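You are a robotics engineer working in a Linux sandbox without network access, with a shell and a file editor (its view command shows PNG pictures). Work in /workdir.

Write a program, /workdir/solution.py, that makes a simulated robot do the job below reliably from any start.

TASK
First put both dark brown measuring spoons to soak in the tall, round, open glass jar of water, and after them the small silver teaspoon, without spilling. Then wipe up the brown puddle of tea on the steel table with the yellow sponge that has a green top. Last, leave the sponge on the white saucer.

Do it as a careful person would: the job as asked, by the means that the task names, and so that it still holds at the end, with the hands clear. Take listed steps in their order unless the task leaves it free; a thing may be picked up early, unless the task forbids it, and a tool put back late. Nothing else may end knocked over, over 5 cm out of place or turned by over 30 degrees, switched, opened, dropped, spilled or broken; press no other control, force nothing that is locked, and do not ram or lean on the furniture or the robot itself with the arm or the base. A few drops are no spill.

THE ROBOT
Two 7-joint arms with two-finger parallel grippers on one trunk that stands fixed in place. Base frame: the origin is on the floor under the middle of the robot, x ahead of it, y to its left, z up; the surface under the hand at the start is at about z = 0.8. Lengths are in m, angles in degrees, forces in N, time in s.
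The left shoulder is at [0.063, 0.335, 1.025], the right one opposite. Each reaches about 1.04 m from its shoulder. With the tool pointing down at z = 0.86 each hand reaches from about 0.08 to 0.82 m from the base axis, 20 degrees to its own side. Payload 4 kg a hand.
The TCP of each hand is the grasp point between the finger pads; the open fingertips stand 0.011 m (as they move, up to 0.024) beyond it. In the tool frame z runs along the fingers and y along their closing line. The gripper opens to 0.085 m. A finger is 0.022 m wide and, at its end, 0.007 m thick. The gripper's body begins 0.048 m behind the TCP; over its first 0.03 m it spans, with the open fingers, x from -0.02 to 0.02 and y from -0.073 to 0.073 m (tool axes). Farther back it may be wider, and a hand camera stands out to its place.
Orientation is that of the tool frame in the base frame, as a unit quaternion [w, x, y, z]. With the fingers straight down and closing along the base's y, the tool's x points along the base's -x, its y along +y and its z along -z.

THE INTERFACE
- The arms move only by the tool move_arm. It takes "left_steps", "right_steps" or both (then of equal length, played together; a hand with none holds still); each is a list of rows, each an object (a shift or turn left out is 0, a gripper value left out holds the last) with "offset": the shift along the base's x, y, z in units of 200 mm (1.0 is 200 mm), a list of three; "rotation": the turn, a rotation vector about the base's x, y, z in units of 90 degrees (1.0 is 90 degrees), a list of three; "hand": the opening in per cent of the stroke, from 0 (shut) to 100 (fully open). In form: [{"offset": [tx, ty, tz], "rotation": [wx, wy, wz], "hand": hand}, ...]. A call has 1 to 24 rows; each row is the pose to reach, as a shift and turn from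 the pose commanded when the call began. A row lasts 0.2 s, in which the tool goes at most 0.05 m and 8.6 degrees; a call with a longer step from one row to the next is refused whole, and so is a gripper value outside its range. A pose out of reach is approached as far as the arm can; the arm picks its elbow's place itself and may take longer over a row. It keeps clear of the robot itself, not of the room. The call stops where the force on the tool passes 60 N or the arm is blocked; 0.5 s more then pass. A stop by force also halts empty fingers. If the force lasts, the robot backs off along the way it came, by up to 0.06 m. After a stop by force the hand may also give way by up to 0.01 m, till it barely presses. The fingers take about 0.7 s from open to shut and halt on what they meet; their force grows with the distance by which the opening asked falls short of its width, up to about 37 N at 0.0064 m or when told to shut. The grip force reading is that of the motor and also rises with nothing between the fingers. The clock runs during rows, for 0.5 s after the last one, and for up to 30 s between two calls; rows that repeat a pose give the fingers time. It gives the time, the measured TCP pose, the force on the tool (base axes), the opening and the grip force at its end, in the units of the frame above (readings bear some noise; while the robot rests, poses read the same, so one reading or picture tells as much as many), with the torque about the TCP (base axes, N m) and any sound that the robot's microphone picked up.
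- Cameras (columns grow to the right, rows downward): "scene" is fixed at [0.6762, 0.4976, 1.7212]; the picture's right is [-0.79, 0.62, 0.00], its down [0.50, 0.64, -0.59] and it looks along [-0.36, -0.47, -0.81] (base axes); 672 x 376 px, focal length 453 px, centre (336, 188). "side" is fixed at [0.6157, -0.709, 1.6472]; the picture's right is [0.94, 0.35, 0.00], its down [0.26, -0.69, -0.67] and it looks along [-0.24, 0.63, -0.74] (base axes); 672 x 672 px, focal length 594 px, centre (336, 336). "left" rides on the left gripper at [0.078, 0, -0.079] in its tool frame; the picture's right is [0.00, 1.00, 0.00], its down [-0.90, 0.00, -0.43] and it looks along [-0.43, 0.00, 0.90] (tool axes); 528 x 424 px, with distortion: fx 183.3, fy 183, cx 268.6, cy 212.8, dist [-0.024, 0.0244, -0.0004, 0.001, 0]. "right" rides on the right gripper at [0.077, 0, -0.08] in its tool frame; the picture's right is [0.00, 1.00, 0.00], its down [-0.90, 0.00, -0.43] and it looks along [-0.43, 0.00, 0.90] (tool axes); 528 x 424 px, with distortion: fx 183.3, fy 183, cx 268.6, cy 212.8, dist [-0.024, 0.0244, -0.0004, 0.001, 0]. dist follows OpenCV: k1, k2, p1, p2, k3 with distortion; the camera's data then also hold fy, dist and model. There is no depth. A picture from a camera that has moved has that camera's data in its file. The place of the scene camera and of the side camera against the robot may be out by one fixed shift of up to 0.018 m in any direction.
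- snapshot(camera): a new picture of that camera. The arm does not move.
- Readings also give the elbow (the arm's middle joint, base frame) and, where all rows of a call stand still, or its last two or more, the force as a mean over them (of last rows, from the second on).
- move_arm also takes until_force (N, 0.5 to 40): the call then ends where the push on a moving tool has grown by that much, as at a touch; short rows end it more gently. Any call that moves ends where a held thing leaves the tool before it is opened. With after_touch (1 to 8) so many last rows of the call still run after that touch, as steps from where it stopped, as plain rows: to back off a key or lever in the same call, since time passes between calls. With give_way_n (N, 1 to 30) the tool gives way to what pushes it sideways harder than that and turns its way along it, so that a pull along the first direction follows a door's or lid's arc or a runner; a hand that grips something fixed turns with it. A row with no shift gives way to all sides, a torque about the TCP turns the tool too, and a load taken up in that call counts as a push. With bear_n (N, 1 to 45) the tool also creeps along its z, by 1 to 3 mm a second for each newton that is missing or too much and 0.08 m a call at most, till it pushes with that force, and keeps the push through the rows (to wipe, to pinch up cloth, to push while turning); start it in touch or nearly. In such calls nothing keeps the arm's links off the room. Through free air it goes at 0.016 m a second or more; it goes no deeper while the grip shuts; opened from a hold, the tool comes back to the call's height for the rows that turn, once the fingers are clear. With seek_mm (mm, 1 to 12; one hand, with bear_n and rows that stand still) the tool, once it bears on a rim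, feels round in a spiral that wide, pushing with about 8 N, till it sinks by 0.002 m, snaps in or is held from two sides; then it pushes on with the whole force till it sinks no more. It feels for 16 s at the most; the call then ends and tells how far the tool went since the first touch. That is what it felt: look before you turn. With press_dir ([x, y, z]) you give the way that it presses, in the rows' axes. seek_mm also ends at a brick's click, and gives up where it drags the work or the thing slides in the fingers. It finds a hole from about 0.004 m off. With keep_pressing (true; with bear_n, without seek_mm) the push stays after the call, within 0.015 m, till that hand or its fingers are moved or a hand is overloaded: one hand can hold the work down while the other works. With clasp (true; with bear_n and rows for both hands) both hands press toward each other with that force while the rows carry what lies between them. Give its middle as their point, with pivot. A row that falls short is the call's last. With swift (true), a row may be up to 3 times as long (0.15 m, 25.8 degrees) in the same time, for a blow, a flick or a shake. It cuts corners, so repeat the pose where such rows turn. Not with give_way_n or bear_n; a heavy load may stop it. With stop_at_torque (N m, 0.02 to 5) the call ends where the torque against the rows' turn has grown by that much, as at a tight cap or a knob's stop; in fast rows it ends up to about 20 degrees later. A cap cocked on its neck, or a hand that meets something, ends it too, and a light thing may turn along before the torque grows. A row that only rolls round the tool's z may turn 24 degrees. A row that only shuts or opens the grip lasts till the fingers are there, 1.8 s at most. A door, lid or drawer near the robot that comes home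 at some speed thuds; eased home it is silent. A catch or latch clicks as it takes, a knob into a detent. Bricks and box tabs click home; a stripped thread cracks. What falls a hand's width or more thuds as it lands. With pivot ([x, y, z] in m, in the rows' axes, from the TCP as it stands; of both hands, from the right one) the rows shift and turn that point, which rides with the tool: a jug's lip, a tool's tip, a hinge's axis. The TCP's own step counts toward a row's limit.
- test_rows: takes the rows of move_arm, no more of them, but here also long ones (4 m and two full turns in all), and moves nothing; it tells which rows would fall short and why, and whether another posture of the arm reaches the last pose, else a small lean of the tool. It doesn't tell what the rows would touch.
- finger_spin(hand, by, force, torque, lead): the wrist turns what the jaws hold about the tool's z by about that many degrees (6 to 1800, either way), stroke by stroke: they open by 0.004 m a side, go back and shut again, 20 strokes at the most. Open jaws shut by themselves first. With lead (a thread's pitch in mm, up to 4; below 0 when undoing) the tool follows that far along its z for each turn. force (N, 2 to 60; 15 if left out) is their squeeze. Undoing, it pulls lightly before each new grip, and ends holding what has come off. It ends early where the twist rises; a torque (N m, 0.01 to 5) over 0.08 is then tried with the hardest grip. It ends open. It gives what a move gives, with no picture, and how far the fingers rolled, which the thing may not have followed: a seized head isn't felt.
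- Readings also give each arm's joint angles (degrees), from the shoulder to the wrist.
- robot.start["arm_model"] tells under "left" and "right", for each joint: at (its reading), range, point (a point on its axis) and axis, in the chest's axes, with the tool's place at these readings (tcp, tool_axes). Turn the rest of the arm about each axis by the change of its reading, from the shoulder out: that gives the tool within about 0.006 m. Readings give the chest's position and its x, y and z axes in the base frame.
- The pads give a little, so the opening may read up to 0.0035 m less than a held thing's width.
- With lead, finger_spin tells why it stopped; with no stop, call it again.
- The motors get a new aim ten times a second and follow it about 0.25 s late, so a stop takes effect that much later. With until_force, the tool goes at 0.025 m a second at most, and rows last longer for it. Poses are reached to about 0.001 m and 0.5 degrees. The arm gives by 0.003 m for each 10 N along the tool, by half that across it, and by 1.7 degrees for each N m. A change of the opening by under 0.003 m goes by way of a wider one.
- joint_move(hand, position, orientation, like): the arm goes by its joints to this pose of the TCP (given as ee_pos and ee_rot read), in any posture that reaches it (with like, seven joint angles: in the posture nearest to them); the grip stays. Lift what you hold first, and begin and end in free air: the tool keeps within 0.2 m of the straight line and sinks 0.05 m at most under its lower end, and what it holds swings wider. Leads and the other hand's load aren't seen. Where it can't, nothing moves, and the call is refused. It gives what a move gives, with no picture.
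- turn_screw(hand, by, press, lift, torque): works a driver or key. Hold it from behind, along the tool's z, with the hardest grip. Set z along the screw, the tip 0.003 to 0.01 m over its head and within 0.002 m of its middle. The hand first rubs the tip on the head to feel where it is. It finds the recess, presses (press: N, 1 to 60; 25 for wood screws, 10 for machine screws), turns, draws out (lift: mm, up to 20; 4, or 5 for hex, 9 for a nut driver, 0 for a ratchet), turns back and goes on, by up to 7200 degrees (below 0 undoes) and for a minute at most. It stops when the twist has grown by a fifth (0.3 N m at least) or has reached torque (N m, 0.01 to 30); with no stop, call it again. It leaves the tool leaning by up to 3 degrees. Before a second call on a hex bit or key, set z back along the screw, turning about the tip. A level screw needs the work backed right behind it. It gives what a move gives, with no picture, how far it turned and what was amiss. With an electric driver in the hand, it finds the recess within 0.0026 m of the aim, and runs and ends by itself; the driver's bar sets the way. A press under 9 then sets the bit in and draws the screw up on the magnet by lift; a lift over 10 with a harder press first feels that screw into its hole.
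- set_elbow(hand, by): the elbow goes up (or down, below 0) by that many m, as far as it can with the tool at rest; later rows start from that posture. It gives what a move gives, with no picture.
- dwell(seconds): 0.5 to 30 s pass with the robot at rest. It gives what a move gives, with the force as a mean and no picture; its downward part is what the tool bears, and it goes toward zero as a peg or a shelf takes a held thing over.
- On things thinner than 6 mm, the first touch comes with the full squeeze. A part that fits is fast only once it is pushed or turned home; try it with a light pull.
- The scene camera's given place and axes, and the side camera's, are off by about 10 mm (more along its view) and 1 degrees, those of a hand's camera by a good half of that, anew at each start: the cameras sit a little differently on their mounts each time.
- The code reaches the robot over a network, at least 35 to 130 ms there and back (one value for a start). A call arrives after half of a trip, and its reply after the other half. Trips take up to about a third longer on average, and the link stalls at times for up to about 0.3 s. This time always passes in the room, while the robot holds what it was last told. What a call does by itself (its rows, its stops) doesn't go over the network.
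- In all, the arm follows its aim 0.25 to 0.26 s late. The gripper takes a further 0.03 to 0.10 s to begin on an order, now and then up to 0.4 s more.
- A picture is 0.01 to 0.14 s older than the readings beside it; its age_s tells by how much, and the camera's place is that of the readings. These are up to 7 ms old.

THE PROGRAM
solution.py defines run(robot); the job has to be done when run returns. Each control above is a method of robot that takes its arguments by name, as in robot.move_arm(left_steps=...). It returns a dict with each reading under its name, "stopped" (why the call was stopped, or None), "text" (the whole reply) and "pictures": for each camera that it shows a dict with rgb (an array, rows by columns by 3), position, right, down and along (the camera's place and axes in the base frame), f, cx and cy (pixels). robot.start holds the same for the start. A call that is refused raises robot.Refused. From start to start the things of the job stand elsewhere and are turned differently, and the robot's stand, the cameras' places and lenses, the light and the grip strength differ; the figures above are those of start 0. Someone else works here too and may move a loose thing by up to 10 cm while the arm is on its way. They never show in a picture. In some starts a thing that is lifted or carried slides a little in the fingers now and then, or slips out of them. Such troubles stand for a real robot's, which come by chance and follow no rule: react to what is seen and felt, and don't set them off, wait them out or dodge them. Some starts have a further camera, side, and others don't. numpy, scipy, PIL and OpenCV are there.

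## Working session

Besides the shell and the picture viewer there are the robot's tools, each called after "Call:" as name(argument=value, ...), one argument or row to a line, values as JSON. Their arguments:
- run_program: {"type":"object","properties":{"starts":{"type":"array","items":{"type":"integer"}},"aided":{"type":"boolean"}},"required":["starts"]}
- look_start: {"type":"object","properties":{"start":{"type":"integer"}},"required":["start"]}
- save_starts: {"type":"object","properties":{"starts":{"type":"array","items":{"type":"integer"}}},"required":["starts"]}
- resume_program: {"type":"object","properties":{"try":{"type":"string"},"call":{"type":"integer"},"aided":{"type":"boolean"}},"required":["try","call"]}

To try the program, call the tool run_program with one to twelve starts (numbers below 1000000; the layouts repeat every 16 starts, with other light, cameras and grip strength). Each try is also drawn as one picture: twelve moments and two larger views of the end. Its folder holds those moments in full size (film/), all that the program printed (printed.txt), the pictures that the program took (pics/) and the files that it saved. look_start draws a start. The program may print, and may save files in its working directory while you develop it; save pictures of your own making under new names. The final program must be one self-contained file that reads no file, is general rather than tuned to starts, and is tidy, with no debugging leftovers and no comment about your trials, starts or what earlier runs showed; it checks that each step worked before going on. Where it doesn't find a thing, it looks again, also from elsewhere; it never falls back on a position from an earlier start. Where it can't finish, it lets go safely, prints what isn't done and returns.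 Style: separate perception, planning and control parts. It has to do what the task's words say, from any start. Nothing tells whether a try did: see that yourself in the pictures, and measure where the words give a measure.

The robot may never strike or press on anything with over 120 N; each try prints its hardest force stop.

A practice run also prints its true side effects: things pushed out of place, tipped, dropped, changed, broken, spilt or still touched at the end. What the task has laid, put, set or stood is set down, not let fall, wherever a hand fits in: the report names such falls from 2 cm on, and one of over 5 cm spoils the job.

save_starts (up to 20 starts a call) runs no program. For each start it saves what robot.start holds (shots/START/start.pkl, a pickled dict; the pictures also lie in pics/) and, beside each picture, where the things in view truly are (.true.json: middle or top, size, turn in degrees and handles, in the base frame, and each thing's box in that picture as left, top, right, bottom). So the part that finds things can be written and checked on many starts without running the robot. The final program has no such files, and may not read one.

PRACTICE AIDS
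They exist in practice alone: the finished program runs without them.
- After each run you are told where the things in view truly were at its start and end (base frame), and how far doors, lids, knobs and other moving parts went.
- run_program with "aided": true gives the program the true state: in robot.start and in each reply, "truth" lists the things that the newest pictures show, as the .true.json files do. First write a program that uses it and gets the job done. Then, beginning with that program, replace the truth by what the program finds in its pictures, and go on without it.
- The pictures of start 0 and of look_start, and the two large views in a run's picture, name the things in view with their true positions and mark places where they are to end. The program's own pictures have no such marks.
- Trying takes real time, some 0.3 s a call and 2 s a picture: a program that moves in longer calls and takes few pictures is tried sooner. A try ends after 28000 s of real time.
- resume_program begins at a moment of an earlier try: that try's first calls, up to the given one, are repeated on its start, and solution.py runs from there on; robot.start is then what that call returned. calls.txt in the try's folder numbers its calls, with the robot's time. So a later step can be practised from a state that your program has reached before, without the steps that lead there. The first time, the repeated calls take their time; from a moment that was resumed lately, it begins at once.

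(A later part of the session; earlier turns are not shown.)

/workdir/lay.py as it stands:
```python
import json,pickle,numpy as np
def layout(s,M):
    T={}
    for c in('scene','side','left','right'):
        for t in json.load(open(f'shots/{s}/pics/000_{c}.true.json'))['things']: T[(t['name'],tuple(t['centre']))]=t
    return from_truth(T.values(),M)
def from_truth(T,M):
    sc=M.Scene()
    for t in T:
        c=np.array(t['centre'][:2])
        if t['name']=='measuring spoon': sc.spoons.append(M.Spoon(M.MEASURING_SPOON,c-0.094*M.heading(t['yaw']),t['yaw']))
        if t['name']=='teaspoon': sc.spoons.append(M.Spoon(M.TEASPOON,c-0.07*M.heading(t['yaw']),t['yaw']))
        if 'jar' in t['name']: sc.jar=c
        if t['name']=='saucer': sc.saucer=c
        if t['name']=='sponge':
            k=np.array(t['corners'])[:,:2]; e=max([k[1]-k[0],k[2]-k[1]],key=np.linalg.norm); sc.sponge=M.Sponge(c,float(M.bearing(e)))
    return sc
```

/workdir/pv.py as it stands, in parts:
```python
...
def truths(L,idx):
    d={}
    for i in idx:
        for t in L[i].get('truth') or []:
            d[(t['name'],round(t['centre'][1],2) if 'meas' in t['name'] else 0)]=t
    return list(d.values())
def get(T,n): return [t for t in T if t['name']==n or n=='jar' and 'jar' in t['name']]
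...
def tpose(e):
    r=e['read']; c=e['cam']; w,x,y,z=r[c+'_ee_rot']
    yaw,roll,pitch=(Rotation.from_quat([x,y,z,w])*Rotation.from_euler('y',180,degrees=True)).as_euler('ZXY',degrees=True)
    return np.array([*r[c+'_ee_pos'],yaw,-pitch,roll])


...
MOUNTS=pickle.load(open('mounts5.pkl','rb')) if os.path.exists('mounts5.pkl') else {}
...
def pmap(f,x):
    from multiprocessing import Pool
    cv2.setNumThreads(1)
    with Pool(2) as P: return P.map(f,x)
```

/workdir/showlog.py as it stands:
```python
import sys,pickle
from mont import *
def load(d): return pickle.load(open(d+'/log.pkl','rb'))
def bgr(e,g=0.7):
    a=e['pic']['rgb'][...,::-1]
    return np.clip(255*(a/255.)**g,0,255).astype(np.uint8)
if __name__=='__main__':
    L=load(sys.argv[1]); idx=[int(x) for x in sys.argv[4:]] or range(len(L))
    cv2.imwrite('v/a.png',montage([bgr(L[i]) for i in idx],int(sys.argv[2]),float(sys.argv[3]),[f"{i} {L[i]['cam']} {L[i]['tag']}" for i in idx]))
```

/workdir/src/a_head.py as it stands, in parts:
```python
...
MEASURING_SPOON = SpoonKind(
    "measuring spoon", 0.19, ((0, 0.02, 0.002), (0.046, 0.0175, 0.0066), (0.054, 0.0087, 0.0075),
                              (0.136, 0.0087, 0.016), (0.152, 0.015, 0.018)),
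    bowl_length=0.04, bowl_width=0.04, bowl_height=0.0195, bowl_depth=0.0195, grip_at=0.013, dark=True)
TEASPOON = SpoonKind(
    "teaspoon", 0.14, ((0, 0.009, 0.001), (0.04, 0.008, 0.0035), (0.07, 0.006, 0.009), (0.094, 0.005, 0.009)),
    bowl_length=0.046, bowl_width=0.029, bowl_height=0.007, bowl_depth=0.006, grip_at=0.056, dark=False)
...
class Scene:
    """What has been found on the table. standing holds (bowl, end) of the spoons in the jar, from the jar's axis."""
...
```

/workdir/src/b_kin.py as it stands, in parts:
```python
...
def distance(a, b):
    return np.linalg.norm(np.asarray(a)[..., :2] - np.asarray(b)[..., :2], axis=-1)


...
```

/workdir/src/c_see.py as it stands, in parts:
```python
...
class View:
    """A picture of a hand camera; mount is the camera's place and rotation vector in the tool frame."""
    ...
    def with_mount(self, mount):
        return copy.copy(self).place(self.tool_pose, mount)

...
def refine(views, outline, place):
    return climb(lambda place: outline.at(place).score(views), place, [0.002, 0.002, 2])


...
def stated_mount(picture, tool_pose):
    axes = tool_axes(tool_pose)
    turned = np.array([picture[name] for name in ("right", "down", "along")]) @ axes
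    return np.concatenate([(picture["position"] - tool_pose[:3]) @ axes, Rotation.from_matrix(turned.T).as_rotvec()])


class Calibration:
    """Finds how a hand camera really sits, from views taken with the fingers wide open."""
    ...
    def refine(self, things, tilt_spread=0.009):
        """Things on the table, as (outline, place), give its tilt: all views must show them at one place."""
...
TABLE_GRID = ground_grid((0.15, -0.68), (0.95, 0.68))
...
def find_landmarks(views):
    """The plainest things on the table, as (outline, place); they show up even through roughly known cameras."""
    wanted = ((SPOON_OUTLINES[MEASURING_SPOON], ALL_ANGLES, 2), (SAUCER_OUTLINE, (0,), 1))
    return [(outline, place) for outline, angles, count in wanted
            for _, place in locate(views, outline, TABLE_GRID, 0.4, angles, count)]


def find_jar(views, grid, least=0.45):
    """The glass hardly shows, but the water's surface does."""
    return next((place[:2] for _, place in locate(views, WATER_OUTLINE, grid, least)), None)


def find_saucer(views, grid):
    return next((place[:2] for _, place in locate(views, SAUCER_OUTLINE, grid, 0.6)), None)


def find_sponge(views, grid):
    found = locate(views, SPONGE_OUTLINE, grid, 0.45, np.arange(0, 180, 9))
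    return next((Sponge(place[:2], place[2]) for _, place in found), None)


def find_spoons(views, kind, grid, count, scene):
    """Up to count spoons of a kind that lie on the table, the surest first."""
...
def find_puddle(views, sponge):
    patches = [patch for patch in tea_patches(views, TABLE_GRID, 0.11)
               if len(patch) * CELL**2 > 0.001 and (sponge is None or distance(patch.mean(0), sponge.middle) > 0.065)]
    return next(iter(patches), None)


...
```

```bash
cd /workdir/src; cat d_plan.py e_ctl.py
```

```text
# ======================================================================================
# Planning
# ======================================================================================

CLUTTER_HEIGHT, BACK_CLUTTER_HEIGHT = 0.105, 0.28
HIGH_CRUISE, LOW_CRUISE = TABLE_Z + 0.23, TABLE_Z + 0.08


def fingertip_z(opening):
    """How far the fingertips stand beyond the TCP."""
    return float(np.interp(opening, [0, 0.02, 0.03, 0.05, 0.07, 0.085], [0.024, 0.0237, 0.0232, 0.021, 0.0165, 0.011]))


def cross_section(x_low, x_high, y_half, z, spacing=0.012):
    """Points round a rectangular cross-section of the hand."""
    xs = np.linspace(x_low, x_high, 2 + int((x_high - x_low) / spacing))
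    ys = np.linspace(-y_half, y_half, 2 + int(2 * y_half / spacing))
    return [(x, y, z) for x in xs for y in ys if x in (x_low, x_high) or abs(y) == y_half]


def hand_points(opening):
    """Points on the skin of the hand and the wrist, in the tool frame."""
    tip, half = fingertip_z(opening), opening / 2
    points = []
    for back in np.linspace(0, 0.0375, 7):
        points += cross_section(-0.011, 0.011, half + 0.0075, tip - back, 0.03)
    for back, depth, width in ((0.042, 0.0135, half + 0.02), (0.046, 0.0135, half + 0.028), (0.051, 0.0135, half + 0.031),
                               (0.056, 0.019, half + 0.035), (0.066, 0.019, 0.044 + 0.4 * opening),
                               (0.077, 0.019, 0.054 + 0.3 * opening), (0.088, 0.02, 0.063 + 0.2 * opening)):
        points += cross_section(-depth, depth, width, tip - back)
    points += cross_section(-0.02, 0.02, 0.07, -0.075) + cross_section(-0.038, 0.038, 0.04, -0.075, 0.02)
    for z in (-0.087, -0.105, -0.125):
        points += cross_section(-0.057, 0.102, 0.025, z, 0.02) + cross_section(-0.03, 0.03, 0.045, z, 0.02)
    for z in (-0.14, -0.175):
        points += cross_section(-0.04, 0.083, 0.05, z, 0.025)
    for z in np.arange(-0.2, -0.37, -0.04):
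        points += [(*(0.047 * heading(angle)), z) for angle in range(0, 360, 45)]
    return np.array(points)


def block_distance(sideways, above):
    """Distance from an upright block, given those from its side and from its top."""
    return np.hypot(np.maximum(sideways, 0), np.maximum(above, 0)) + np.minimum(np.maximum(sideways, above), 0)


class Space:
    """The room that one hand may move in."""

    def __init__(self, scene, side, other_arm, handled=None):
        self.scene, self.side, self.other_arm = scene, side, other_arm
        self.blocks = [block[1:] for block in scene.blocks() if block[0] is not handled]
        self.blocks += [(np.zeros(2), np.zeros(2), 0.04, 2.0)]
        self.blocks += [(shoulder(s)[:2], shoulder(s)[:2], 0.06, 1.1) for s in MIRROR]
        ground = np.array(scene.open_ground + [np.array([x, y]) for x in (-0.3, 0.2) for y in (-0.45, 0.45)])
        self.ground_edges, self.back_x = ConvexHull(ground).equations, ground[:, 0].max()

    def gap_to_things(self, points):
        gaps = [block_distance(segment_distance(points[..., :2], a, b) - radius, points[..., 2] - top).min()
                for a, b, radius, top in self.blocks]
        gaps += [segment_distance(points, a, b).min() - 0.1 for a, b in itertools.pairwise(self.other_arm)]
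        return min(gaps)

    def gap_to_clutter(self, points):
        inside = -(points[..., :2] @ self.ground_edges[:, :2].T + self.ground_edges[:, 2]).max(-1)
        height = points[..., 2] - TABLE_Z
        return min(block_distance(inside, height - CLUTTER_HEIGHT).min(),
                   block_distance(self.back_x + 0.05 - points[..., 0], height - BACK_CLUTTER_HEIGHT).min())

    def gap(self, poses, body):
        points = placed(poses, body)
        return min(self.gap_to_things(points), self.gap_to_clutter(points), points[..., 2].min() - TABLE_Z)

    def route(self, start, goal, body, cruise):
        """Waypoints from start to goal that keep clear and within the joints' ranges, or None."""
        if joint_margin(self.side, goal) < -2:
            return None
        least_margin = min(0.0, joint_margin(self.side, start) - 2, joint_margin(self.side, goal) - 2)
        least_gap = min(0.025, self.gap(start, body) - 0.002, self.gap(goal, body) - 0.002)
        for waypoints in route_shapes(start, goal, cruise):
            path = sample_path([start, *waypoints])
            if (joint_margin(self.side, path) >= least_margin and self.gap(path[::4], body) >= least_gap
                    and self.gap(path, body) >= least_gap):
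                return waypoints
        return None


def route_shapes(start, goal, cruise):
    """Ways from one pose to another: the plainest first, and those at the cruising height or over it."""
    if distance(start, goal) < 0.15 or min(start[2], goal[2]) >= cruise:
        yield [goal]
    heights = TABLE_Z + np.array([0.08, 0.14, 0.23, 0.28, 0.33, 0.4])
    for height in sorted(heights, key=lambda height: abs(height - cruise) + (height < cruise)):
        if height < min(start[2], goal[2]) - 0.06:
            continue
        up, over = at_height(start, max(height, start[2])), at_height(goal, max(height, goal[2]))
        yield [up, over, goal]
        for shift, yaw, tilt in ((0.5, 1, 0), (0.5, 0, 1), (0.5, 0.5, 0), (0.5, 0.5, 1), (1, 1, 0), (0, 0, 1), (0, 1, 0), (1, 0, 1)):
            yield [up, up + (over - up) * [shift, shift, tilt, yaw, tilt, tilt], over, goal]
        yield [up, *np.array([[*pose[:2], height, pose[3], 0, 0] for pose in (up, over)]), over, goal]
    up, over = (at_height(pose, max(pose[2], TABLE_Z + 0.14)) for pose in (start, goal))
    random = np.random.default_rng(0)
    for spread in np.linspace(0.3, 1.0, 150):
        detour = up + (over - up) * random.random(6) + spread * random.normal(size=6) * [0.1, 0.1, 0.06, 25, 15, 0]
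        yield [up, detour, over, goal]


def yaw_turns(side, yaw):
    """The unwrapped values of a yaw that this arm's wrist may take."""
    first = yaw % 360 - 360 * (side == "right")
    return [value for value in (first - 360, first, first + 360) if -90 < -MIRROR[side] * value < 450]


def way_to_look(space, start, body, cruise, targets, spots, liked_yaw=None, lowest=-0.55):
    """The way to a pose with the camera at one of the spots (best first) and the targets in clear view.

    lowest tells how far toward the fingers the view is free, as a slope against the tool's z.
    """
    yaws, pitches = np.meshgrid(-MIRROR[space.side] * np.arange(-30, 391, 15), [0, -12, 12, -25, 25, -38, 38, 50])
    poses = np.zeros((yaws.size, 6))
    poses[:, 3], poses[:, 4] = yaws.ravel(), pitches.ravel()
    axes = tool_axes(poses)
    turning = np.abs(poses[:, 3] - (start[3] if liked_yaw is None else liked_yaw)) / 90 + np.abs(poses[:, 4]) / 30
    options = []
    for rank, spot in enumerate(spots):
        x, y, z = np.moveaxis((np.asarray(targets) - spot) @ axes, -1, 0)
        in_view = ((x < 0.36 * z) & (x > lowest * z) & (np.abs(y) < 0.9 * z)).all(1)
        poses[:, :3] = spot - axes @ CAMERA_IN_TOOL
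        margins = joint_margins(space.side, poses)
        costs = rank / 2 + turning + np.maximum(15 - margins, 0) / 8
        options += [(costs[i], poses[i].copy()) for i in np.flatnonzero(in_view & (margins > 2))]
    options.sort(key=lambda option: option[0])
    free = (pose for _, pose in options if space.gap(pose, body) > 0.025)
    return next(filter(None, (space.route(start, pose, body, cruise) for pose in itertools.islice(free, 12))), None)


def spots_over(middle, heights, direction, shifts=(0, 0.03, -0.03, 0.07, -0.07)):
    return [np.array([*(middle[:2] + shift * heading(direction)), TABLE_Z + height])
            for height in heights for shift in shifts]


def spots_beside_jar(jar, side):
    """Places from which a camera sees the water while the other hand is over the jar."""
    toward_arm = bearing(shoulder(side)[:2] - jar)
    return [np.array([*(jar + reach * heading(toward_arm + aside)), z])
            for reach, z in ((0.2, 1.2), (0.26, 1.22), (0.33, 1.25)) for aside in (40, 15, 65, -10)]


@dataclass
class Grasp:
    """The pose at which the fingers shut, and their opening on the way down."""
    pose: np.ndarray
    opening: float

    def above(self, height):
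        return shifted(self.pose, dz=height)


def rate_grasp(space, grasp):
    """Higher is better; None if the hand can't get down there."""
    descent = np.array([grasp.above(height) for height in (0.06, 0.03, 0.0)])
    margin = joint_margin(space.side, descent)
    if margin < -2:
        return None
    points = placed(descent, hand_points(grasp.opening))
    to_things, to_clutter = space.gap_to_things(points), space.gap_to_clutter(points)
    if to_things < 0.003:
        return None
    return min(margin, 10) / 10 + min(to_things, 0.02) / 0.01 + min(to_clutter, 0) / 0.015


def best_grasp(space, options):
    """The best of (grasp, penalty) pairs, or None."""
    rated = [(rating - penalty, grasp) for grasp, penalty in options if (rating := rate_grasp(space, grasp)) is not None]
    return max(rated, key=lambda entry: entry[0])[1] if rated else None


def spoon_grasp(space, spoon):
    """Fingers on both edges of the handle, their tips on the table; best with the bowl under the camera."""
    along = spoon.kind.grip_at
    opening = spoon.kind.width(along) + 0.017
    options = []
    for yaw, roll in itertools.product(yaw_turns(space.side, spoon.angle + 180), (0, -8, 8, -16, 16)):
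        tips = spoon.point(along, abs(np.sin(np.radians(roll))) * (opening / 2 + 0.0075))
        options.append((Grasp(pose_placing([0, 0, fingertip_z(opening)], tips, yaw, 0, roll), opening), abs(roll) / 4))
    return best_grasp(space, options)


@dataclass
class Dip:
    """A spoon is lowered straight down to the release pose, where its bowl is over spot (from the jar's axis)."""
    release: np.ndarray
    spot: np.ndarray
    bowl_z: float

    def with_bowl_at(self, z):
        return shifted(self.release, dz=z - self.bowl_z)

    @property
    def over(self):
        return self.with_bowl_at(HANDLES_TOP_Z + 0.035)


def release_opening(hold):
    return hold.kind.width(hold.kind.grip_at) + 0.01


def dip_options(hold, hand):
    """Release poses at yaw 0 for a jar at the origin, as low as the hand fits, each with a rating."""
    steps = np.arange(-0.03, 0.031, 0.005)
    floor = JAR_FLOOR_Z + hold.kind.bowl_length / 2 - 0.002
    poses = np.array([pose_placing(hold.bowl, [x, y, floor], 0, hold.angle - lean, roll)
                      for x, y, lean, roll in itertools.product(steps, steps, (8, 14, 20), (-8, 0, 8))
                      if np.hypot(x, y) <= 0.03])
    points = placed(poses, hand)
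    from_rim = np.maximum(np.abs(distance(points, (0, 0)) - (JAR_RADIUS + JAR_INNER_RADIUS) / 2) - 0.0015, 0)
    needed = JAR_RIM_Z + np.sqrt(np.maximum(0.006**2 - from_rim**2, 0)) - points[..., 2]
    lifts = np.where(from_rim < 0.006, needed, 0).max(1).clip(0)
    poses[:, 2] += lifts
    spoon = placed(poses, hold.points())
    from_wall = JAR_INNER_RADIUS - np.where(spoon[..., 2] < JAR_RIM_Z + 0.005, distance(spoon, (0, 0)), 0).max(1)
    lean = hold.angle - poses[:, 4]
    ratings = 700 * np.minimum(from_wall, 0.007) - 200 * lifts + lean / 8 - np.abs(poses[:, 5]) / 16
    fit = (from_wall > 0.003) & (lifts + floor < JAR_RIM_Z - 0.015)
    return poses[fit], ratings[fit]


def gap_on_the_way_down(points, centres, radii):
    """For each set of points, the least gap to the balls while it comes straight down to where it is."""
    above = np.maximum(points[:, :, None, 2] - centres[:, 2], 0)
    return (np.hypot(distance(points[:, :, None], centres), above) - radii).min((1, 2), initial=1.0)


def plan_dip(space, hold, liked_yaw=None, blocked=()):
    """The dip that keeps best clear of the jar, of the spoons in it and of the spots found blocked; or None."""
    jar, body = space.scene.jar, hand_points(release_opening(hold))
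    poses, ratings = dip_options(hold, body)
    if not len(poses):
        return None
    spoon, hand = placed(poses, hold.points()), placed(poses, body[body[:, 2] > -0.09])
    bowls = placed(poses, hold.bowl[None])[:, 0]
    sunk = spoon - np.outer(np.maximum(bowls[:, 2] - JAR_FLOOR_Z - 0.04, 0), [0, 0, 1])[:, None]
    centres, radii = standing_spheres(space.scene.standing)
    high = centres[:, 2] > JAR_RIM_Z - 0.03
    if liked_yaw is None:
        liked_yaw, pull = 270, 1 / 60
    else:
        pull = 1 / 12
    rated = []
    for yaw in np.arange(-80, 441, 10):
        about = turn(2, yaw)
        turned = np.column_stack([poses[:, :3] @ about.T + [*jar, 0], poses[:, 3] + yaw, poses[:, 4:]])
        raised = turned + np.outer(HANDLES_TOP_Z + 0.035 - bowls[:, 2], np.eye(6)[2])
        margins = np.minimum(joint_margins(space.side, turned), joint_margins(space.side, raised))
        if margins.max() < 1:
            continue
        others, spots = centres @ about, (bowls @ about.T)[:, :2]
        total = (ratings + np.minimum(margins, 15) / 4 - pull * abs(yaw - liked_yaw)
                 + 800 * np.minimum(gap_on_the_way_down(spoon, others, radii), 0.005)
                 + 400 * np.minimum(gap_on_the_way_down(sunk, others, radii), 0.005)
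                 + 1500 * np.minimum(gap_on_the_way_down(hand, others[high], radii[high]), 0.006)
                 - sum(600 * np.maximum(0.025 - distance(spots, spot), 0) for spot in blocked))
        best = np.argmax(np.where(margins >= 1, total, -np.inf))
        dip = Dip(turned[best], spots[best], bowls[best, 2])
        points = placed(dip.release, body)
        if joint_margin(space.side, sample_path([dip.over, dip.release])) > 0 and space.gap_to_things(points) > 0.01:
            rated.append((total[best] + 500 * min(space.gap_to_clutter(points) - 0.01, 0), dip))
    return max(rated, key=lambda entry: entry[0])[1] if rated else None


def sponge_pose(middle, yaw, pitch, bottom_z=TABLE_Z):
    """The fingertips end a little above the sponge's underside."""
    return pose_placing(np.array([0, 0, 0.021]), [*middle, bottom_z + 0.007], yaw, pitch)


def sponge_grasp(space, sponge, bottom_z):
    return best_grasp(space, [(Grasp(sponge_pose(sponge.middle, yaw, pitch, bottom_z), FULL_OPENING), abs(pitch) / 6)
                              for flip in (0, 180) for yaw in yaw_turns(space.side, sponge.angle + flip)
                              for pitch in (0, -12, 12)])


def sponge_points():
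    """The outline of the held sponge, in the tool frame."""
    return np.array(cross_section(-SPONGE_LENGTH / 2, SPONGE_LENGTH / 2, SPONGE_WIDTH / 2, 0.026, 0.02))


def wiping_strokes(space, tea, start_yaw, pitch):
    """Corners of a path that takes the sponge, broadside on, over all of the tea; None if there is no room."""
    body = np.vstack([hand_points(SPONGE_WIDTH), sponge_points()])
    rated = []
    for yaw, overshoot in itertools.product(-MIRROR[space.side] * np.arange(-30, 391, 15), (0.02, 0.005, -0.012)):
        along, across = tea @ heading(yaw), tea @ heading(yaw + 90)
        low, high = along.min() + 0.03, along.max() - 0.03
        lanes = np.linspace(low, high, 2 + int((high - low) / 0.055)) if high > low else [(low + high) / 2]
        reach = max(np.ptp(across) / 2 + overshoot, 0.012)
        ends = (across.min() + across.max()) / 2 + np.array([-reach, reach])
        corners = np.array([sponge_pose(lane * heading(yaw) + end * heading(yaw + 90), yaw, pitch)
                            for i, lane in enumerate(lanes) for end in ends[::(-1) ** i]])
        path = sample_path([shifted(corners[0], dz=0.05), *corners])
        margin = joint_margin(space.side, path)
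        if margin > 0:
            points = placed(path, body)
            gap = min(space.gap_to_things(points), 0.025 + 0.3 * space.gap_to_clutter(points))
            rating = 400 * min(gap, 0.025) + min(margin, 15) / 5 - abs(yaw - start_yaw) / 120 + 60 * overshoot
            rated.append((rating, gap, corners))
    _, gap, corners = max(rated, key=lambda entry: entry[0], default=(0, -1, None))
    return corners if gap > 0.002 else None


def saucer_grasp(space, start_yaw, pitch):
    """The pose at which the held sponge lies in the middle of the saucer."""
    return best_grasp(space, [(Grasp(sponge_pose(space.scene.saucer, yaw, pitch, SAUCER_BED_Z), FULL_OPENING),
                               abs(yaw - start_yaw) / 180) for yaw in -MIRROR[space.side] * np.arange(-30, 391, 15)])

# ======================================================================================
# Control
# ======================================================================================

class Setback(Exception):
    """A step did not work out; the table has to be looked at again."""


class Arm:
    """Moves one arm through poses and keeps its latest readings."""

    MAX_ROWS = 20

    def __init__(self, robot, side):
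        self.robot, self.side = robot, side
        self.reply = robot.start
        self.aim = self.pose

    def reading(self, name):
        return self.reply[f"{self.side}_{name}"]

    @property
    def opening(self):
        return self.reading("opening")

    @property
    def pose(self):
        """The measured pose."""
        w, x, y, z = self.reading("ee_rot")
        turned = Rotation.from_quat([x, y, z, w]) * Rotation.from_euler("y", 180, degrees=True)
        yaw, roll, pitch = turned.as_euler("ZXY", degrees=True)
        pose = np.array([*self.reading("ee_pos"), yaw, -pitch, roll])
        swing = bearing(pose[:3] - WRIST_TO_TCP * tool_axes(pose)[:, 2] - shoulder(self.side))
        rough = rough_yaw(self.side, MIRROR[self.side] * swing, self.reading("joint angles")[6])
        pose[3] = rough + wrap(yaw - rough)
        return pose

    @property
    def line(self):
        """Shoulder, elbow, wrist and TCP."""
        pose = self.pose
        return np.array([shoulder(self.side), self.reading("elbow"), pose[:3] - WRIST_TO_TCP * tool_axes(pose)[:, 2], pose[:3]])

    def is_at(self, pose, tolerance, turn_tolerance):
        turned = Rotation.from_matrix(tool_axes(pose) @ tool_axes(self.pose).T).magnitude()
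        return np.linalg.norm(pose[:3] - self.pose[:3]) < tolerance and np.degrees(turned) < turn_tolerance

    def play(self, poses, opening=None, **options):
        """One call of move_arm. Returns why it did not get to the last pose, or None."""
        offsets = (poses[:, :3] - self.aim[:3]) / 0.2
        turns = Rotation.from_matrix(tool_axes(poses) @ tool_axes(self.aim).T).as_rotvec(degrees=True) / 90
        rows = [{"offset": offset.tolist(), "rotation": rotation.tolist()} for offset, rotation in zip(offsets, turns)]
        if opening is not None:
            rows[0]["hand"] = stroke_percent(opening)
        self.reply = self.robot.move_arm(**{f"{self.side}_steps": rows}, **options)
        stopped = self.reply["stopped"]
        if not stopped and not self.is_at(poses[-1], 0.02 if "bear_n" in options else 0.007, 3.0):
            stopped = "the arm fell short"
        self.aim = self.pose if stopped else poses[-1].copy()
        if "bear_n" in options:
            self.aim[2] = self.pose[2]
        return stopped

    def follow(self, waypoints, step=0.04, turn_step=8.0, opening=None, **options):
        """Goes through the waypoints, easing in and out. Returns why it did not arrive, or None."""
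        waypoints = np.vstack([self.aim, waypoints])
        lengths = path_lengths(waypoints, step, turn_step)
        calls = int(np.ceil(lengths[-1] / (self.MAX_ROWS - 2)))
        for begin, end in itertools.pairwise(np.linspace(0, lengths[-1], calls + 1)):
            rows = np.arange(int(np.ceil(end - begin)) + 2)
            speed = np.minimum(np.minimum(rows + 1, rows[::-1] + 1) / 3, 1)
            poses = poses_along(waypoints, lengths, begin + (end - begin) * np.cumsum(speed) / speed.sum())
            if stopped := self.play(poses, opening, **options):
                return stopped
            opening = None
        return None

    def move(self, waypoints, **options):
        if stopped := self.follow(waypoints, **options):
            raise Setback(f"the {self.side} arm did not arrive: {stopped}")

    def touch(self, waypoints, step, force=2.5):
        """Creeps through the waypoints; True if it met something on the way."""
        stopped = self.follow(waypoints, step=step, turn_step=2.0, until_force=force)
        if stopped and "as much as was asked" not in stopped:
            raise Setback(f"the {self.side} arm did not arrive: {stopped}")
        return bool(stopped)

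    def trim(self, goal):
        """Takes out what the arm is off by, at the end of a move."""
        self.aim = shifted(self.aim, *(self.pose - self.aim)[:3])
        if not self.is_at(goal, 0.001, 1.0):
            self.move(goal, step=0.01)

    def set_opening(self, opening):
        self.reply = self.robot.move_arm(**{f"{self.side}_steps": [{"hand": stroke_percent(opening)}]})


def stroke_percent(opening):
    return float(np.clip(100 * opening / FULL_OPENING, 0, 100))
```

```bash
cd /workdir/src; cat x_aided.py; cat pv.py; cat lay.py; cat fake.py
```

```text
import pickle,time,traceback
LOG=[];OUT=open('dbg.txt','w')
np.set_printoptions(precision=4,suppress=True,linewidth=220)
def D(*a): print(*a,file=OUT,flush=True)
class Spy:
    def __init__(s,robot): s.r=robot; s.start=robot.start; s.Refused=robot.Refused; s.T=[]; s.t=0; s.last=robot.start
    def __getattr__(s,n):
        def f(**k):
            r=getattr(s.r,n)(**k); T=r.get('truth')
            if n=='snapshot':
                s.T=T['things'] if isinstance(T,dict) else T
                LOG.append(dict(cam=k['camera'],tag=s.tag,pic=r['pictures'][k['camera']],truth=s.T,read={a:v for a,v in s.last.items() if a not in('pictures','text','truth')}))
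            else:
                s.last=r; h='left' if 'left_steps' in k or k.get('hand')=='left' else 'right'
                D(f"  {r['time']:6.1f} {h[0]} {len(k.get(h+'_steps',[]))} {[x for x in k if 'steps' not in x]} p{r[h+'_ee_pos']} q{[round(x) for x in r[h+'_joint angles']]} F{r[h+'_force']} w{r[h+'_opening']} g{r[h+'_grasp_force']} {(r['stopped'] or '')[:70]} {r.get('sound','')}")
            return r
        return f
class Job:
    def __init__(s,robot):
        s.robot=robot; s.left,s.right=Arm(robot,'left'),Arm(robot,'right'); s.scene=Scene(); s.heading=None
    def snap(s,c,tag):
        s.robot.tag=tag; s.robot.snapshot(camera=c); return s.robot.T
    def truth(s,tag,names=('spoon','jar')):
        T=s.snap('side' if 'side' in s.robot.start['pictures'] else 'scene',tag)
        D(tag,len(LOG)-1,[(t['name'][:5],t['centre'],t.get('yaw'),t.get('tilt')) for t in T if any(n in t['name'] for n in names)]); return T
    def update(s,T):
        if getattr(s,"frozen",0): return
        sc=s.scene
        for t in T:
            c=np.array(t['centre'][:2])
            if 'spoon' in t['name'] and t['centre'][2]<0.83:
                kind=TEASPOON if 'tea' in t['name'] else MEASURING_SPOON
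                n=Spoon(kind,c-(0.07 if kind is TEASPOON else 0.094)*heading(t['yaw']),t['yaw'])
                old=[x for x in sc.spoons if x.kind is kind and (kind is TEASPOON or distance(x.middle,n.middle)<0.03)]
                if old: old[0].end,old[0].angle=n.end,n.angle
                else: sc.spoons.append(n)
            if 'jar' in t['name']: sc.jar=c
            if t['name']=='saucer': sc.saucer=c
            if t['name']=='sponge':
                k=np.array(t['corners'])[:,:2]; e=max([k[1]-k[0],k[2]-k[1]],key=np.linalg.norm); sc.sponge=Sponge(c,float(bearing(e)))
    def space(s,arm,handled=None): return Space(s.scene,arm.side,(s.right if arm is s.left else s.left).line,handled)
    def travel(s,arm,goal,body=None,handled=None,**k):
        body=hand_points(arm.opening) if body is None else body
        way=s.space(arm,handled).route(arm.aim,goal,body)
        if way is None: raise Setback('no way')
        arm.move(way,**k)
    def look(s,arm,targets,spots,tag,liked_yaw=None,body=None,**k):
        way=way_to_look(s.space(arm),arm.aim,hand_points(arm.opening) if body is None else body,targets,spots,liked_yaw)
        if way is None: raise Setback('no look '+tag)
        D('look',tag,way[-1]); arm.move(way,**k); return s.snap(arm.side,tag)
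    def park(s,arm):
        s.travel(arm,np.array([0.36,-0.40*MIRROR[arm.side],1.12,np.clip(-MIRROR[arm.side]*arm.aim[3],70,290)*-MIRROR[arm.side],0,0]))
    def pinch(s,spoon,grasp):
        L=s.left
        s.travel(L,grasp.above(0.04),handled=spoon,opening=grasp.opening); L.trim(grasp.above(0.04))
        L.touch(grasp.above(0.005),0.005); hit=L.touch(grasp.above(-0.005),0.001); D('touch',hit,L.pose-grasp.pose)
        T=s.snap('left','touch'); before=spoon.end.copy(); s.update(T)
        if distance(before,spoon.end)>0.003: L.move(shifted(L.aim,dz=0.05)); raise Setback('moved')
        L.move(shifted(L.aim,dz=0.0012),step=0.002); D('lifted',L.pose-grasp.pose)
        L.set_opening(0); hold=grasp.hold(spoon)
        L.move(shifted(L.aim,dz=0.05),step=0.015); s.snap('left','held')
        if L.opening<0.003: raise Setback('missed')
        s.scene.spoons=[x for x in s.scene.spoons if x is not spoon]; s.inhand(hold,s.robot.T)
        return hold
    def inhand(s,hold,T):
        p=s.left.pose; c=[t for t in T if t['name']==hold.kind.name]
        if c:
            t=min(c,key=lambda t:np.linalg.norm(t['centre']-p[:3])); D('inhand',(t['centre']-p[:3])@tool_axes(p),t['tilt'],p[3:])
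    def soak(s,kind):
        L,R,sc=s.left,s.right,s.scene
        spoon=min((x for x in sc.spoons if x.kind is kind),key=lambda x:-x.middle[1])
        s.update(s.look(L,[spoon.point(0),spoon.point(kind.length)],[np.array([*(spoon.middle+d*heading(spoon.angle)),TABLE_Z+h]) for h in(0.24,0.3) for d in (0.02,0,-0.02)],'spoon',spoon.angle%360+180-360*(spoon.angle%360>180),opening=kind.handle_width+0.016))
        grasp=soaking_grasp(s.space(L,spoon),spoon)
        if grasp is None:
            grasp=shifting_grasp(s.space(L,spoon),spoon); pose,moved=better_place(s.space(L,spoon),spoon,grasp); D('shift',grasp,pose)
            hold=s.pinch(spoon,grasp)
            s.travel(L,shifted(pose,dz=0.04),np.vstack([hand_points(0.01),hold.points()]),step=0.03,turn_step=7)
            L.touch(shifted(pose,dz=0.005),0.005); L.touch(shifted(pose,dz=-0.005),0.001); L.move(shifted(L.aim,dz=0.0012),step=0.002); L.set_opening(grasp.opening); L.move(shifted(L.aim,dz=0.05))
            sc.spoons.append(moved); return False
        D('grasp',grasp); hold=s.pinch(spoon,grasp)
        dip=best_dip(s.space(L,sc.jar),hold,sc.soaking,s.heading); D('dip',dip); s.heading=dip.heading if s.heading is None else s.heading
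        s.travel(L,dip.near,np.vstack([hand_points(0.02),hold.points()]),step=0.03,turn_step=7); L.move(dip.over,step=0.02); L.trim(dip.over)
        try:
            T=s.look(R,[[*sc.jar,TABLE_Z],[*sc.jar,1.07]],watching_spots(sc.jar,dip),'watch'); s.inhand(hold,T)
        except Setback as e: D(e)
        s.snap('left','over')
        hit=L.touch([dip.inside,dip.release],0.005); D('dip hit',hit,L.pose-dip.release); s.inhand(hold,s.snap('right','watch2')); s.truth('down')
        L.set_opening(L.opening+0.009); s.truth('released')
        back=0.03*heading(dip.heading)
        L.move([shifted(L.aim,*(-0.3*back),0.01),shifted(L.aim,*(-back),0.05),shifted(L.aim,*(-3*back),0.09)],step=0.02); s.truth('left it'); s.snap('right','watch3')
        sc.soaking+=1; s.park(R); s.lookjar(); return True
    def lookjar(s):
        J=s.scene.jar; d=heading(bearing(J-shoulder('left')[:2]))
        s.update(s.look(s.left,[[*J,JAR_RIM_Z],[*J,TABLE_Z]],[np.array([*(J-b*d),z]) for b in(0,0.03,0.06) for z in(1.16,1.2)],'jar',180))
    def tries(s,f,*a):
        for i in range(5):
            try:
                if f(*a): return
            except Setback as e:
                D('SETBACK',e); print('setback',e)
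                s.left.follow(shifted(s.left.aim,dz=0.03)); s.left.set_opening(0.04); s.update(s.truth('after setback'))
    def do(s):
        for c,p in s.robot.start['pictures'].items():
            LOG.append(dict(cam=c,tag='start',pic=p,read={k:v for k,v in s.robot.start.items() if k not in('pictures','text','truth')}))
        T=s.robot.start['truth']; s.update(T['things'] if isinstance(T,dict) else T)
        s.scene.puddle=np.array([[0.63,-0.13]]); s.scene.note_open_ground()
        s.frozen=type(s.robot.r).__name__=="Fake"; s.park(s.right); s.lookjar()
        for kind in(MEASURING_SPOON,MEASURING_SPOON,TEASPOON): s.tries(s.soak,kind)
        s.truth('end')
def run(robot):
    try: Job(Spy(robot)).do()
    except Exception: D(traceback.format_exc()); print('EXC')
    pickle.dump(LOG,open('log.pkl','wb'))cat: pv.py: No such file or directory
cat: lay.py: No such file or directory
cat: fake.py: No such file or directory
```

```bash
cd /workdir; ls; find . -name pv.py -o -name lay.py -o -name fake.py | xargs -I{} sh -c 'echo "#### {}"; cat {}'; cat showlog.py mont.py; ls runs
```

```text
base.py
dbg.txt
dev.py
fake.py
geo.py
kin.py
lay.py
log.pkl
mont.py
mounts.pkl
mounts2.pkl
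mounts3.pkl
mounts4.pkl
mounts5.pkl
pics
pv.py
runs
shots
showlog.py
solution.py
src
start0
t1.py
t2.py
v
#### ./lay.py
import json,pickle,numpy as np
def layout(s,M):
    T={}
    for c in('scene','side','left','right'):
        for t in json.load(open(f'shots/{s}/pics/000_{c}.true.json'))['things']: T[(t['name'],tuple(t['centre']))]=t
    return from_truth(T.values(),M)
def from_truth(T,M):
    sc=M.Scene()
    for t in T:
        c=np.array(t['centre'][:2])
        if t['name']=='measuring spoon': sc.spoons.append(M.Spoon(M.MEASURING_SPOON,c-0.094*M.heading(t['yaw']),t['yaw']))
        if t['name']=='teaspoon': sc.spoons.append(M.Spoon(M.TEASPOON,c-0.07*M.heading(t['yaw']),t['yaw']))
        if 'jar' in t['name']: sc.jar=c
        if t['name']=='saucer': sc.saucer=c
        if t['name']=='sponge':
            k=np.array(t['corners'])[:,:2]; e=max([k[1]-k[0],k[2]-k[1]],key=np.linalg.norm); sc.sponge=M.Sponge(c,float(M.bearing(e)))
    return sc
#### ./pv.py
import pickle,sys,time,glob
exec(''.join(open('src/'+f).read() for f in('a_head.py','b_kin.py','c_see.py')))
from showlog import load,bgr,montage
np.set_printoptions(precision=3,suppress=True,linewidth=200)
def truths(L,idx):
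    d={}
    for i in idx:
        for t in L[i].get('truth') or []:
            d[(t['name'],round(t['centre'][1],2) if 'meas' in t['name'] else 0)]=t
    return list(d.values())
def get(T,n): return [t for t in T if t['name']==n or n=='jar' and 'jar' in t['name']]
def splace(t):
    k=TEASPOON if 'tea' in t['name'] else MEASURING_SPOON
    return np.array([*(np.array(t['centre'][:2])-(0 if k is TEASPOON else 0.001)*heading(t['yaw'])),t['yaw']])
def draw(im,view,o,col=(0,0,255),k=1):
    for p in view.project(o.points if hasattr(o,'points') else o): cv2.circle(im,tuple(np.round((p*k+(k-1)/2)*16).astype(int)),8,col,-1,cv2.LINE_AA,4)
def big(e,k=2,g=0.7): return cv2.resize(bgr(e,g),None,fx=k,fy=k,interpolation=cv2.INTER_CUBIC)
def tpose(e):
    r=e['read']; c=e['cam']; w,x,y,z=r[c+'_ee_rot']
    yaw,roll,pitch=(Rotation.from_quat([x,y,z,w])*Rotation.from_euler('y',180,degrees=True)).as_euler('ZXY',degrees=True)
    return np.array([*r[c+'_ee_pos'],yaw,-pitch,roll])


def calib(L,side,tags=('start','s'),n=5):
    E=[e for e in L if e['cam']==side and e['tag'] in tags and e['read'][side+'_opening']>0.083][:n]
    m0=stated_mount(E[0]['pic'],tpose(E[0]))
    V=[View(e['pic'],tpose(e),m0) for e in E]; m=Calibration(V); W=[v.with_mount(m.mount) for v in V]
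    o=SPOON_OUTLINES[MEASURING_SPOON]; th=[]
    if side=='left': th+=[(o,p) for p in search(W,o,ground_grid((0.15,-0.2),(0.65,0.65)),np.arange(-20,21,4),2)]
    else: th+=[(SAUCER_OUTLINE,p) for p in search(W,SAUCER_OUTLINE,ground_grid((0.15,-0.65),(0.9,0.2)),count=1)]
    m.refine(th); return m.mount
import os
MOUNTS=pickle.load(open('mounts5.pkl','rb')) if os.path.exists('mounts5.pkl') else {}
def view(L,i,n):
    e=L[i]; return View(e['pic'],tpose(e),MOUNTS[n,e['cam']])
def pmap(f,x):
    from multiprocessing import Pool
    cv2.setNumThreads(1)
    with Pool(2) as P: return P.map(f,x)
#### ./fake.py
"""kinematic stand-in for the robot, to catch plain errors before a real run"""
import sys,pickle,json,numpy as np,importlib
from scipy.spatial.transform import Rotation as Rot
import solution as M
class Fake:
    class Refused(Exception): pass
    def __init__(s,n):
        s.start=pickle.load(open(f'shots/{n}/start.pkl','rb')); T={}
        for c in('scene','side','left','right'):
            for t in json.load(open(f'shots/{n}/pics/000_{c}.true.json'))['things']: T[(t['name'],tuple(t['centre']))]=t
        s.T=list(T.values()); s.start['truth']=s.T; s.s=dict(s.start); s.s['stopped']=None
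    def snapshot(s,camera): return dict(pictures={camera:s.start['pictures'][camera]},truth=s.T)
    def move_arm(s,left_steps=None,right_steps=None,**k):
        h='left' if left_steps else 'right'; rows=left_steps or right_steps; assert len(rows)<=24
        q=s.s[h+'_ee_rot']; R0=Rot.from_quat([*q[1:],q[0]]); p0=np.array(s.s[h+'_ee_pos']); pp,Rp=p0,R0; s.s=dict(s.s)
        for r in rows:
            p=p0+0.2*np.array(r.get('offset',[0,0,0])); R=Rot.from_rotvec(np.array(r.get('rotation',[0,0,0]))*np.pi/2)*R0
            assert np.linalg.norm(p-pp)<=0.05 and np.degrees((R*Rp.inv()).magnitude())<=8.6,(np.linalg.norm(p-pp),np.degrees((R*Rp.inv()).magnitude())); pp,Rp=p,R
            if 'hand' in r: s.s[h+'_opening']=max(r['hand']*0.00085,0.01)
        q=R.as_quat(); s.s[h+'_ee_pos']=np.round(p,4).tolist(); s.s[h+'_ee_rot']=[q[3],*q[:3]]
        yaw,roll,pitch=(R*Rot.from_euler('y',180,degrees=True)).as_euler('ZXY',degrees=True); po=np.array([*p,yaw,-pitch,roll])
        s.s[h+'_joint angles']=M.joint_angles(h,po)[0].tolist(); s.s[h+'_elbow']=M.arm_line(h,po)[1].tolist(); s.s['time']+=0.2*len(rows)+0.5
        if 'until_force' not in k or True: s.s['stopped']=None
        return s.s
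for n in sys.argv[1:]:
    M.D('=====',n); f=Fake(int(n)); M.run(f); print(n,f.s['time'])
import sys,pickle
from mont import *
def load(d): return pickle.load(open(d+'/log.pkl','rb'))
def bgr(e,g=0.7):
    a=e['pic']['rgb'][...,::-1]
    return np.clip(255*(a/255.)**g,0,255).astype(np.uint8)
if __name__=='__main__':
    L=load(sys.argv[1]); idx=[int(x) for x in sys.argv[4:]] or range(len(L))
    cv2.imwrite('v/a.png',montage([bgr(L[i]) for i in idx],int(sys.argv[2]),float(sys.argv[3]),[f"{i} {L[i]['cam']} {L[i]['tag']}" for i in idx]))
import sys,cv2,numpy as np
def montage(files,cols,scale=1.0,labels=None):
    ims=[cv2.imread(f) if isinstance(f,str) else f for f in files]
    ims=[cv2.resize(i,None,fx=scale,fy=scale,interpolation=cv2.INTER_CUBIC if scale>1 else cv2.INTER_AREA) for i in ims]
    h=max(i.shape[0] for i in ims);w=max(i.shape[1] for i in ims)
    rows=(len(ims)+cols-1)//cols
    M=np.zeros((rows*h,cols*w,3),np.uint8)
    for k,i in enumerate(ims):
        if i.ndim==2:i=cv2.cvtColor(i,cv2.COLOR_GRAY2BGR)
        i=i.copy()
        if labels: cv2.putText(i,str(labels[k]),(4,16),0,0.55,(0,255,255),1)
        M[k//cols*h:k//cols*h+i.shape[0],k%cols*w:k%cols*w+i.shape[1]]=i
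    return M
002_start0
003_start0
004_start7
005_start3
006_start3
007_start0
007_start1
007_start10
007_start11
007_start2
007_start3
007_start4
007_start5
007_start6
007_start7
007_start8
007_start9
008_start0
008_start1
008_start14
008_start7
```

View /workdir/start0/pics/000_scene.png

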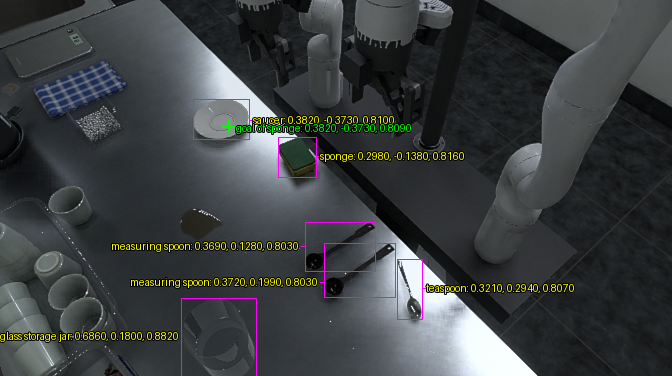

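View /workdir/start0/pics/000_side.png

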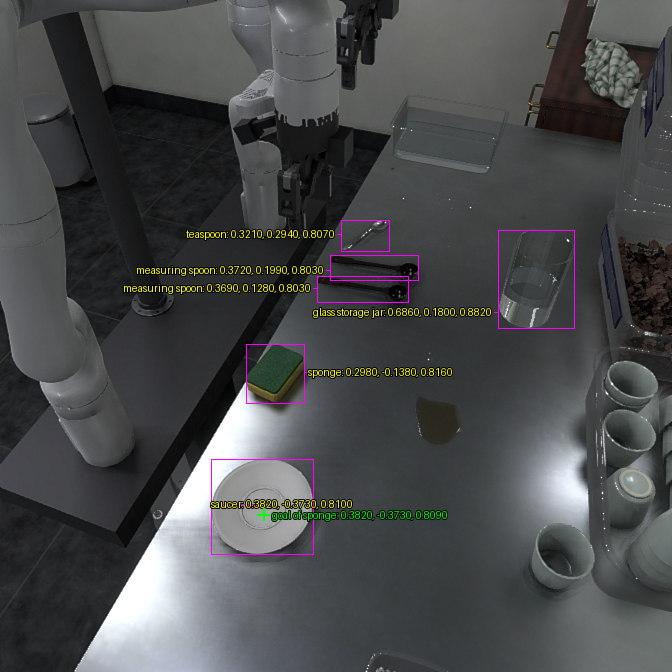

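```bash
cd /workdir; cat > t1.py <<'E'
exec(open('pv.py').read())
def one(n):
    L=load(f'runs/007_start{n}'); off=len(L)-16
    t0=time.process_time(); out=[f'== {n}']
    V=[]
    for side,idx in(('right',[4,5,6]),('left',[7,8,9,10])):
        E=[e for e in L[:4+off] if e['cam']==side]+[L[i+off] for i in idx]
        m0=stated_mount(E[0]['pic'],tpose(E[0]))
        vs=[View(e['pic'],tpose(e),m0) for e in E]; V.append((side,Calibration(vs)))
    t1=time.process_time()
    lm=find_landmarks([v.with_mount(c.mount) for _,c in V for v in c.views]); t2=time.process_time()
    for s,c in V: c.refine(lm); out.append(f'{s} {c.mount-MOUNTS[n,s]}')
    t3=time.process_time()
    views=[v.with_mount(c.mount) for _,c in V for v in c.views]
    T=truths(L,range(len(L)-5)); sc=Scene()
    sc.jar=find_jar(views,TABLE_GRID); sc.saucer=find_saucer(views,TABLE_GRID); sc.sponge=find_sponge(views,TABLE_GRID); t4=time.process_time()
    sc.spoons+=find_spoons(views,MEASURING_SPOON,TABLE_GRID,2,sc); t5=time.process_time()
    sc.spoons+=find_spoons(views,TEASPOON,TABLE_GRID,1,sc); t6=time.process_time()
    sc.puddle=find_puddle(views,sc.sponge); t7=time.process_time()
    def err(p,name): return None if p is None else round(1000*min(distance(p,t['centre']) for t in get(T,name)),1)
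    out.append(f"lm {len(lm)} jar {err(sc.jar,'jar')} saucer {err(sc.saucer,'saucer')} sponge {err(sc.sponge and sc.sponge.middle,'sponge')} spoons {[(err(s.middle,s.kind.name),round(s.angle)) for s in sc.spoons]} puddle {None if sc.puddle is None else (len(sc.puddle),sc.puddle.mean(0))}")
    out.append(str(np.diff([t0,t1,t2,t3,t4,t5,t6,t7])))
    return '\n'.join(out)
for o in pmap(one,range(12)): print(o)
E
time python t1.py
```

```text
== 0
right [ 0.     0.     0.     0.    -0.003  0.002]
left [ 0. -0.  0. -0. -0. -0.]
lm 3 jar 0.1 saucer 2.3 sponge 1.0 spoons [(np.float64(0.3), 0), (np.float64(0.4), 0), (np.float64(1.9), 63)] puddle (735, array([ 0.589, -0.127]))
[4.937 5.562 9.398 6.436 3.321 3.118 0.827]
== 1
right [ 0.     0.     0.    -0.    -0.001  0.   ]
left [-0.  0.  0.  0.  0.  0.]
lm 3 jar 0.6 saucer 1.1 sponge 1.3 spoons [(np.float64(1.9), 1), (np.float64(1.5), 0), (np.float64(3.3), 131)] puddle (770, array([ 0.588, -0.126]))
[5.686 5.929 7.508 5.216 3.61  2.903 0.559]
== 2
right [-0.     0.    -0.     0.001  0.    -0.001]
left [-0.     0.    -0.     0.001 -0.     0.001]
lm 3 jar 0.6 saucer 2.4 sponge 2.1 spoons [(np.float64(0.4), 0), (np.float64(0.5), 0), (np.float64(2.7), 272)] puddle (748, array([ 0.639, -0.126]))
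[4.492 5.476 9.041 6.565 3.413 3.158 0.887]
== 3
right [ 0.     0.     0.     0.    -0.001  0.   ]
left [ 0.    -0.     0.    -0.001 -0.001 -0.   ]
lm 3 jar 0.9 saucer 0.2 sponge 2.2 spoons [(np.float64(0.8), 0), (np.float64(0.8), 0), (np.float64(2.0), 252)] puddle (724, array([ 0.64 , -0.177]))
[5.369 5.43  7.953 5.576 3.453 2.658 0.631]
== 4
right [-0.     0.    -0.     0.001 -0.001 -0.   ]
left [-0.  0.  0.  0. -0.  0.]
lm 3 jar 0.2 saucer 0.2 sponge 0.8 spoons [(np.float64(1.5), 0), (np.float64(1.6), 0), (np.float64(1.6), 348)] puddle (777, array([ 0.688, -0.074]))
[4.464 4.296 7.722 4.612 2.66  2.61  0.721]
== 5
right [ 0.    -0.     0.    -0.001 -0.001 -0.001]
left [ 0.  0.  0. -0. -0.  0.]
lm 3 jar 0.5 saucer 0.5 sponge 0.4 spoons [(np.float64(1.4), 0), (np.float64(0.6), -1), (np.float64(1.5), 185)] puddle (746, array([ 0.639, -0.177]))
[4.533 4.708 4.881 4.862 2.966 2.729 0.592]
== 6
right [ 0.     0.     0.    -0.001 -0.001  0.   ]
left [-0.  0. -0.  0.  0.  0.]
lm 3 jar 1.2 saucer 0.4 sponge 1.2 spoons [(np.float64(1.9), 0), (np.float64(3.1), 0), (np.float64(1.3), 325)] puddle (740, array([ 0.589, -0.127]))
[4.347 4.628 7.215 4.998 3.129 2.661 0.57 ]
== 7
right [-0.    -0.    -0.    -0.001  0.002 -0.002]
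left [ 0.     0.     0.    -0.001 -0.     0.   ]
lm 3 jar 0.4 saucer 0.6 sponge 0.8 spoons [(np.float64(1.7), 0), (np.float64(0.7), 0), (np.float64(4.0), 135)] puddle (736, array([ 0.69 , -0.178]))
[4.666 4.829 5.972 4.623 3.152 2.554 0.737]
== 8
right [ 0.     0.     0.     0.    -0.001 -0.001]
left [-0.     0.     0.     0.    -0.     0.001]
lm 3 jar 0.7 saucer 1.7 sponge 1.1 spoons [(np.float64(1.4), 0), (np.float64(1.1), 0), (np.float64(2.5), 36)] puddle (731, array([ 0.639, -0.127]))
[4.224 4.355 6.479 5.02  3.274 3.792 0.825]
== 9
right [-0.     0.    -0.     0.001 -0.    -0.   ]
left [-0.  0.  0.  0. -0.  0.]
lm 3 jar 0.8 saucer 0.8 sponge 1.1 spoons [(np.float64(1.0), 0), (np.float64(1.5), 0), (np.float64(3.4), 143)] puddle (755, array([ 0.639, -0.077]))
[5.248 4.823 6.055 5.077 2.801 2.558 0.668]
== 10
right [-0.     0.    -0.     0.001 -0.    -0.   ]
left [ 0.  0.  0. -0. -0.  0.]
lm 3 jar 0.5 saucer 2.2 sponge 1.0 spoons [(np.float64(0.3), 0), (np.float64(0.4), 0), (np.float64(1.2), 96)] puddle (711, array([ 0.639, -0.126]))
[4.289 4.41  5.004 5.455 3.624 2.723 0.557]
== 11
right [ 0.    -0.     0.    -0.003  0.001 -0.002]
left [ 0.  0.  0. -0. -0.  0.]
lm 3 jar 0.5 saucer 1.4 sponge 0.9 spoons [(np.float64(0.7), 0), (np.float64(1.3), 0), (np.float64(2.8), 9)] puddle (752, array([ 0.636, -0.175]))
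[4.873 5.199 6.109 5.114 3.717 2.451 0.649]
real	2m56.517s
user	5m32.857s
sys	0m13.474s
```

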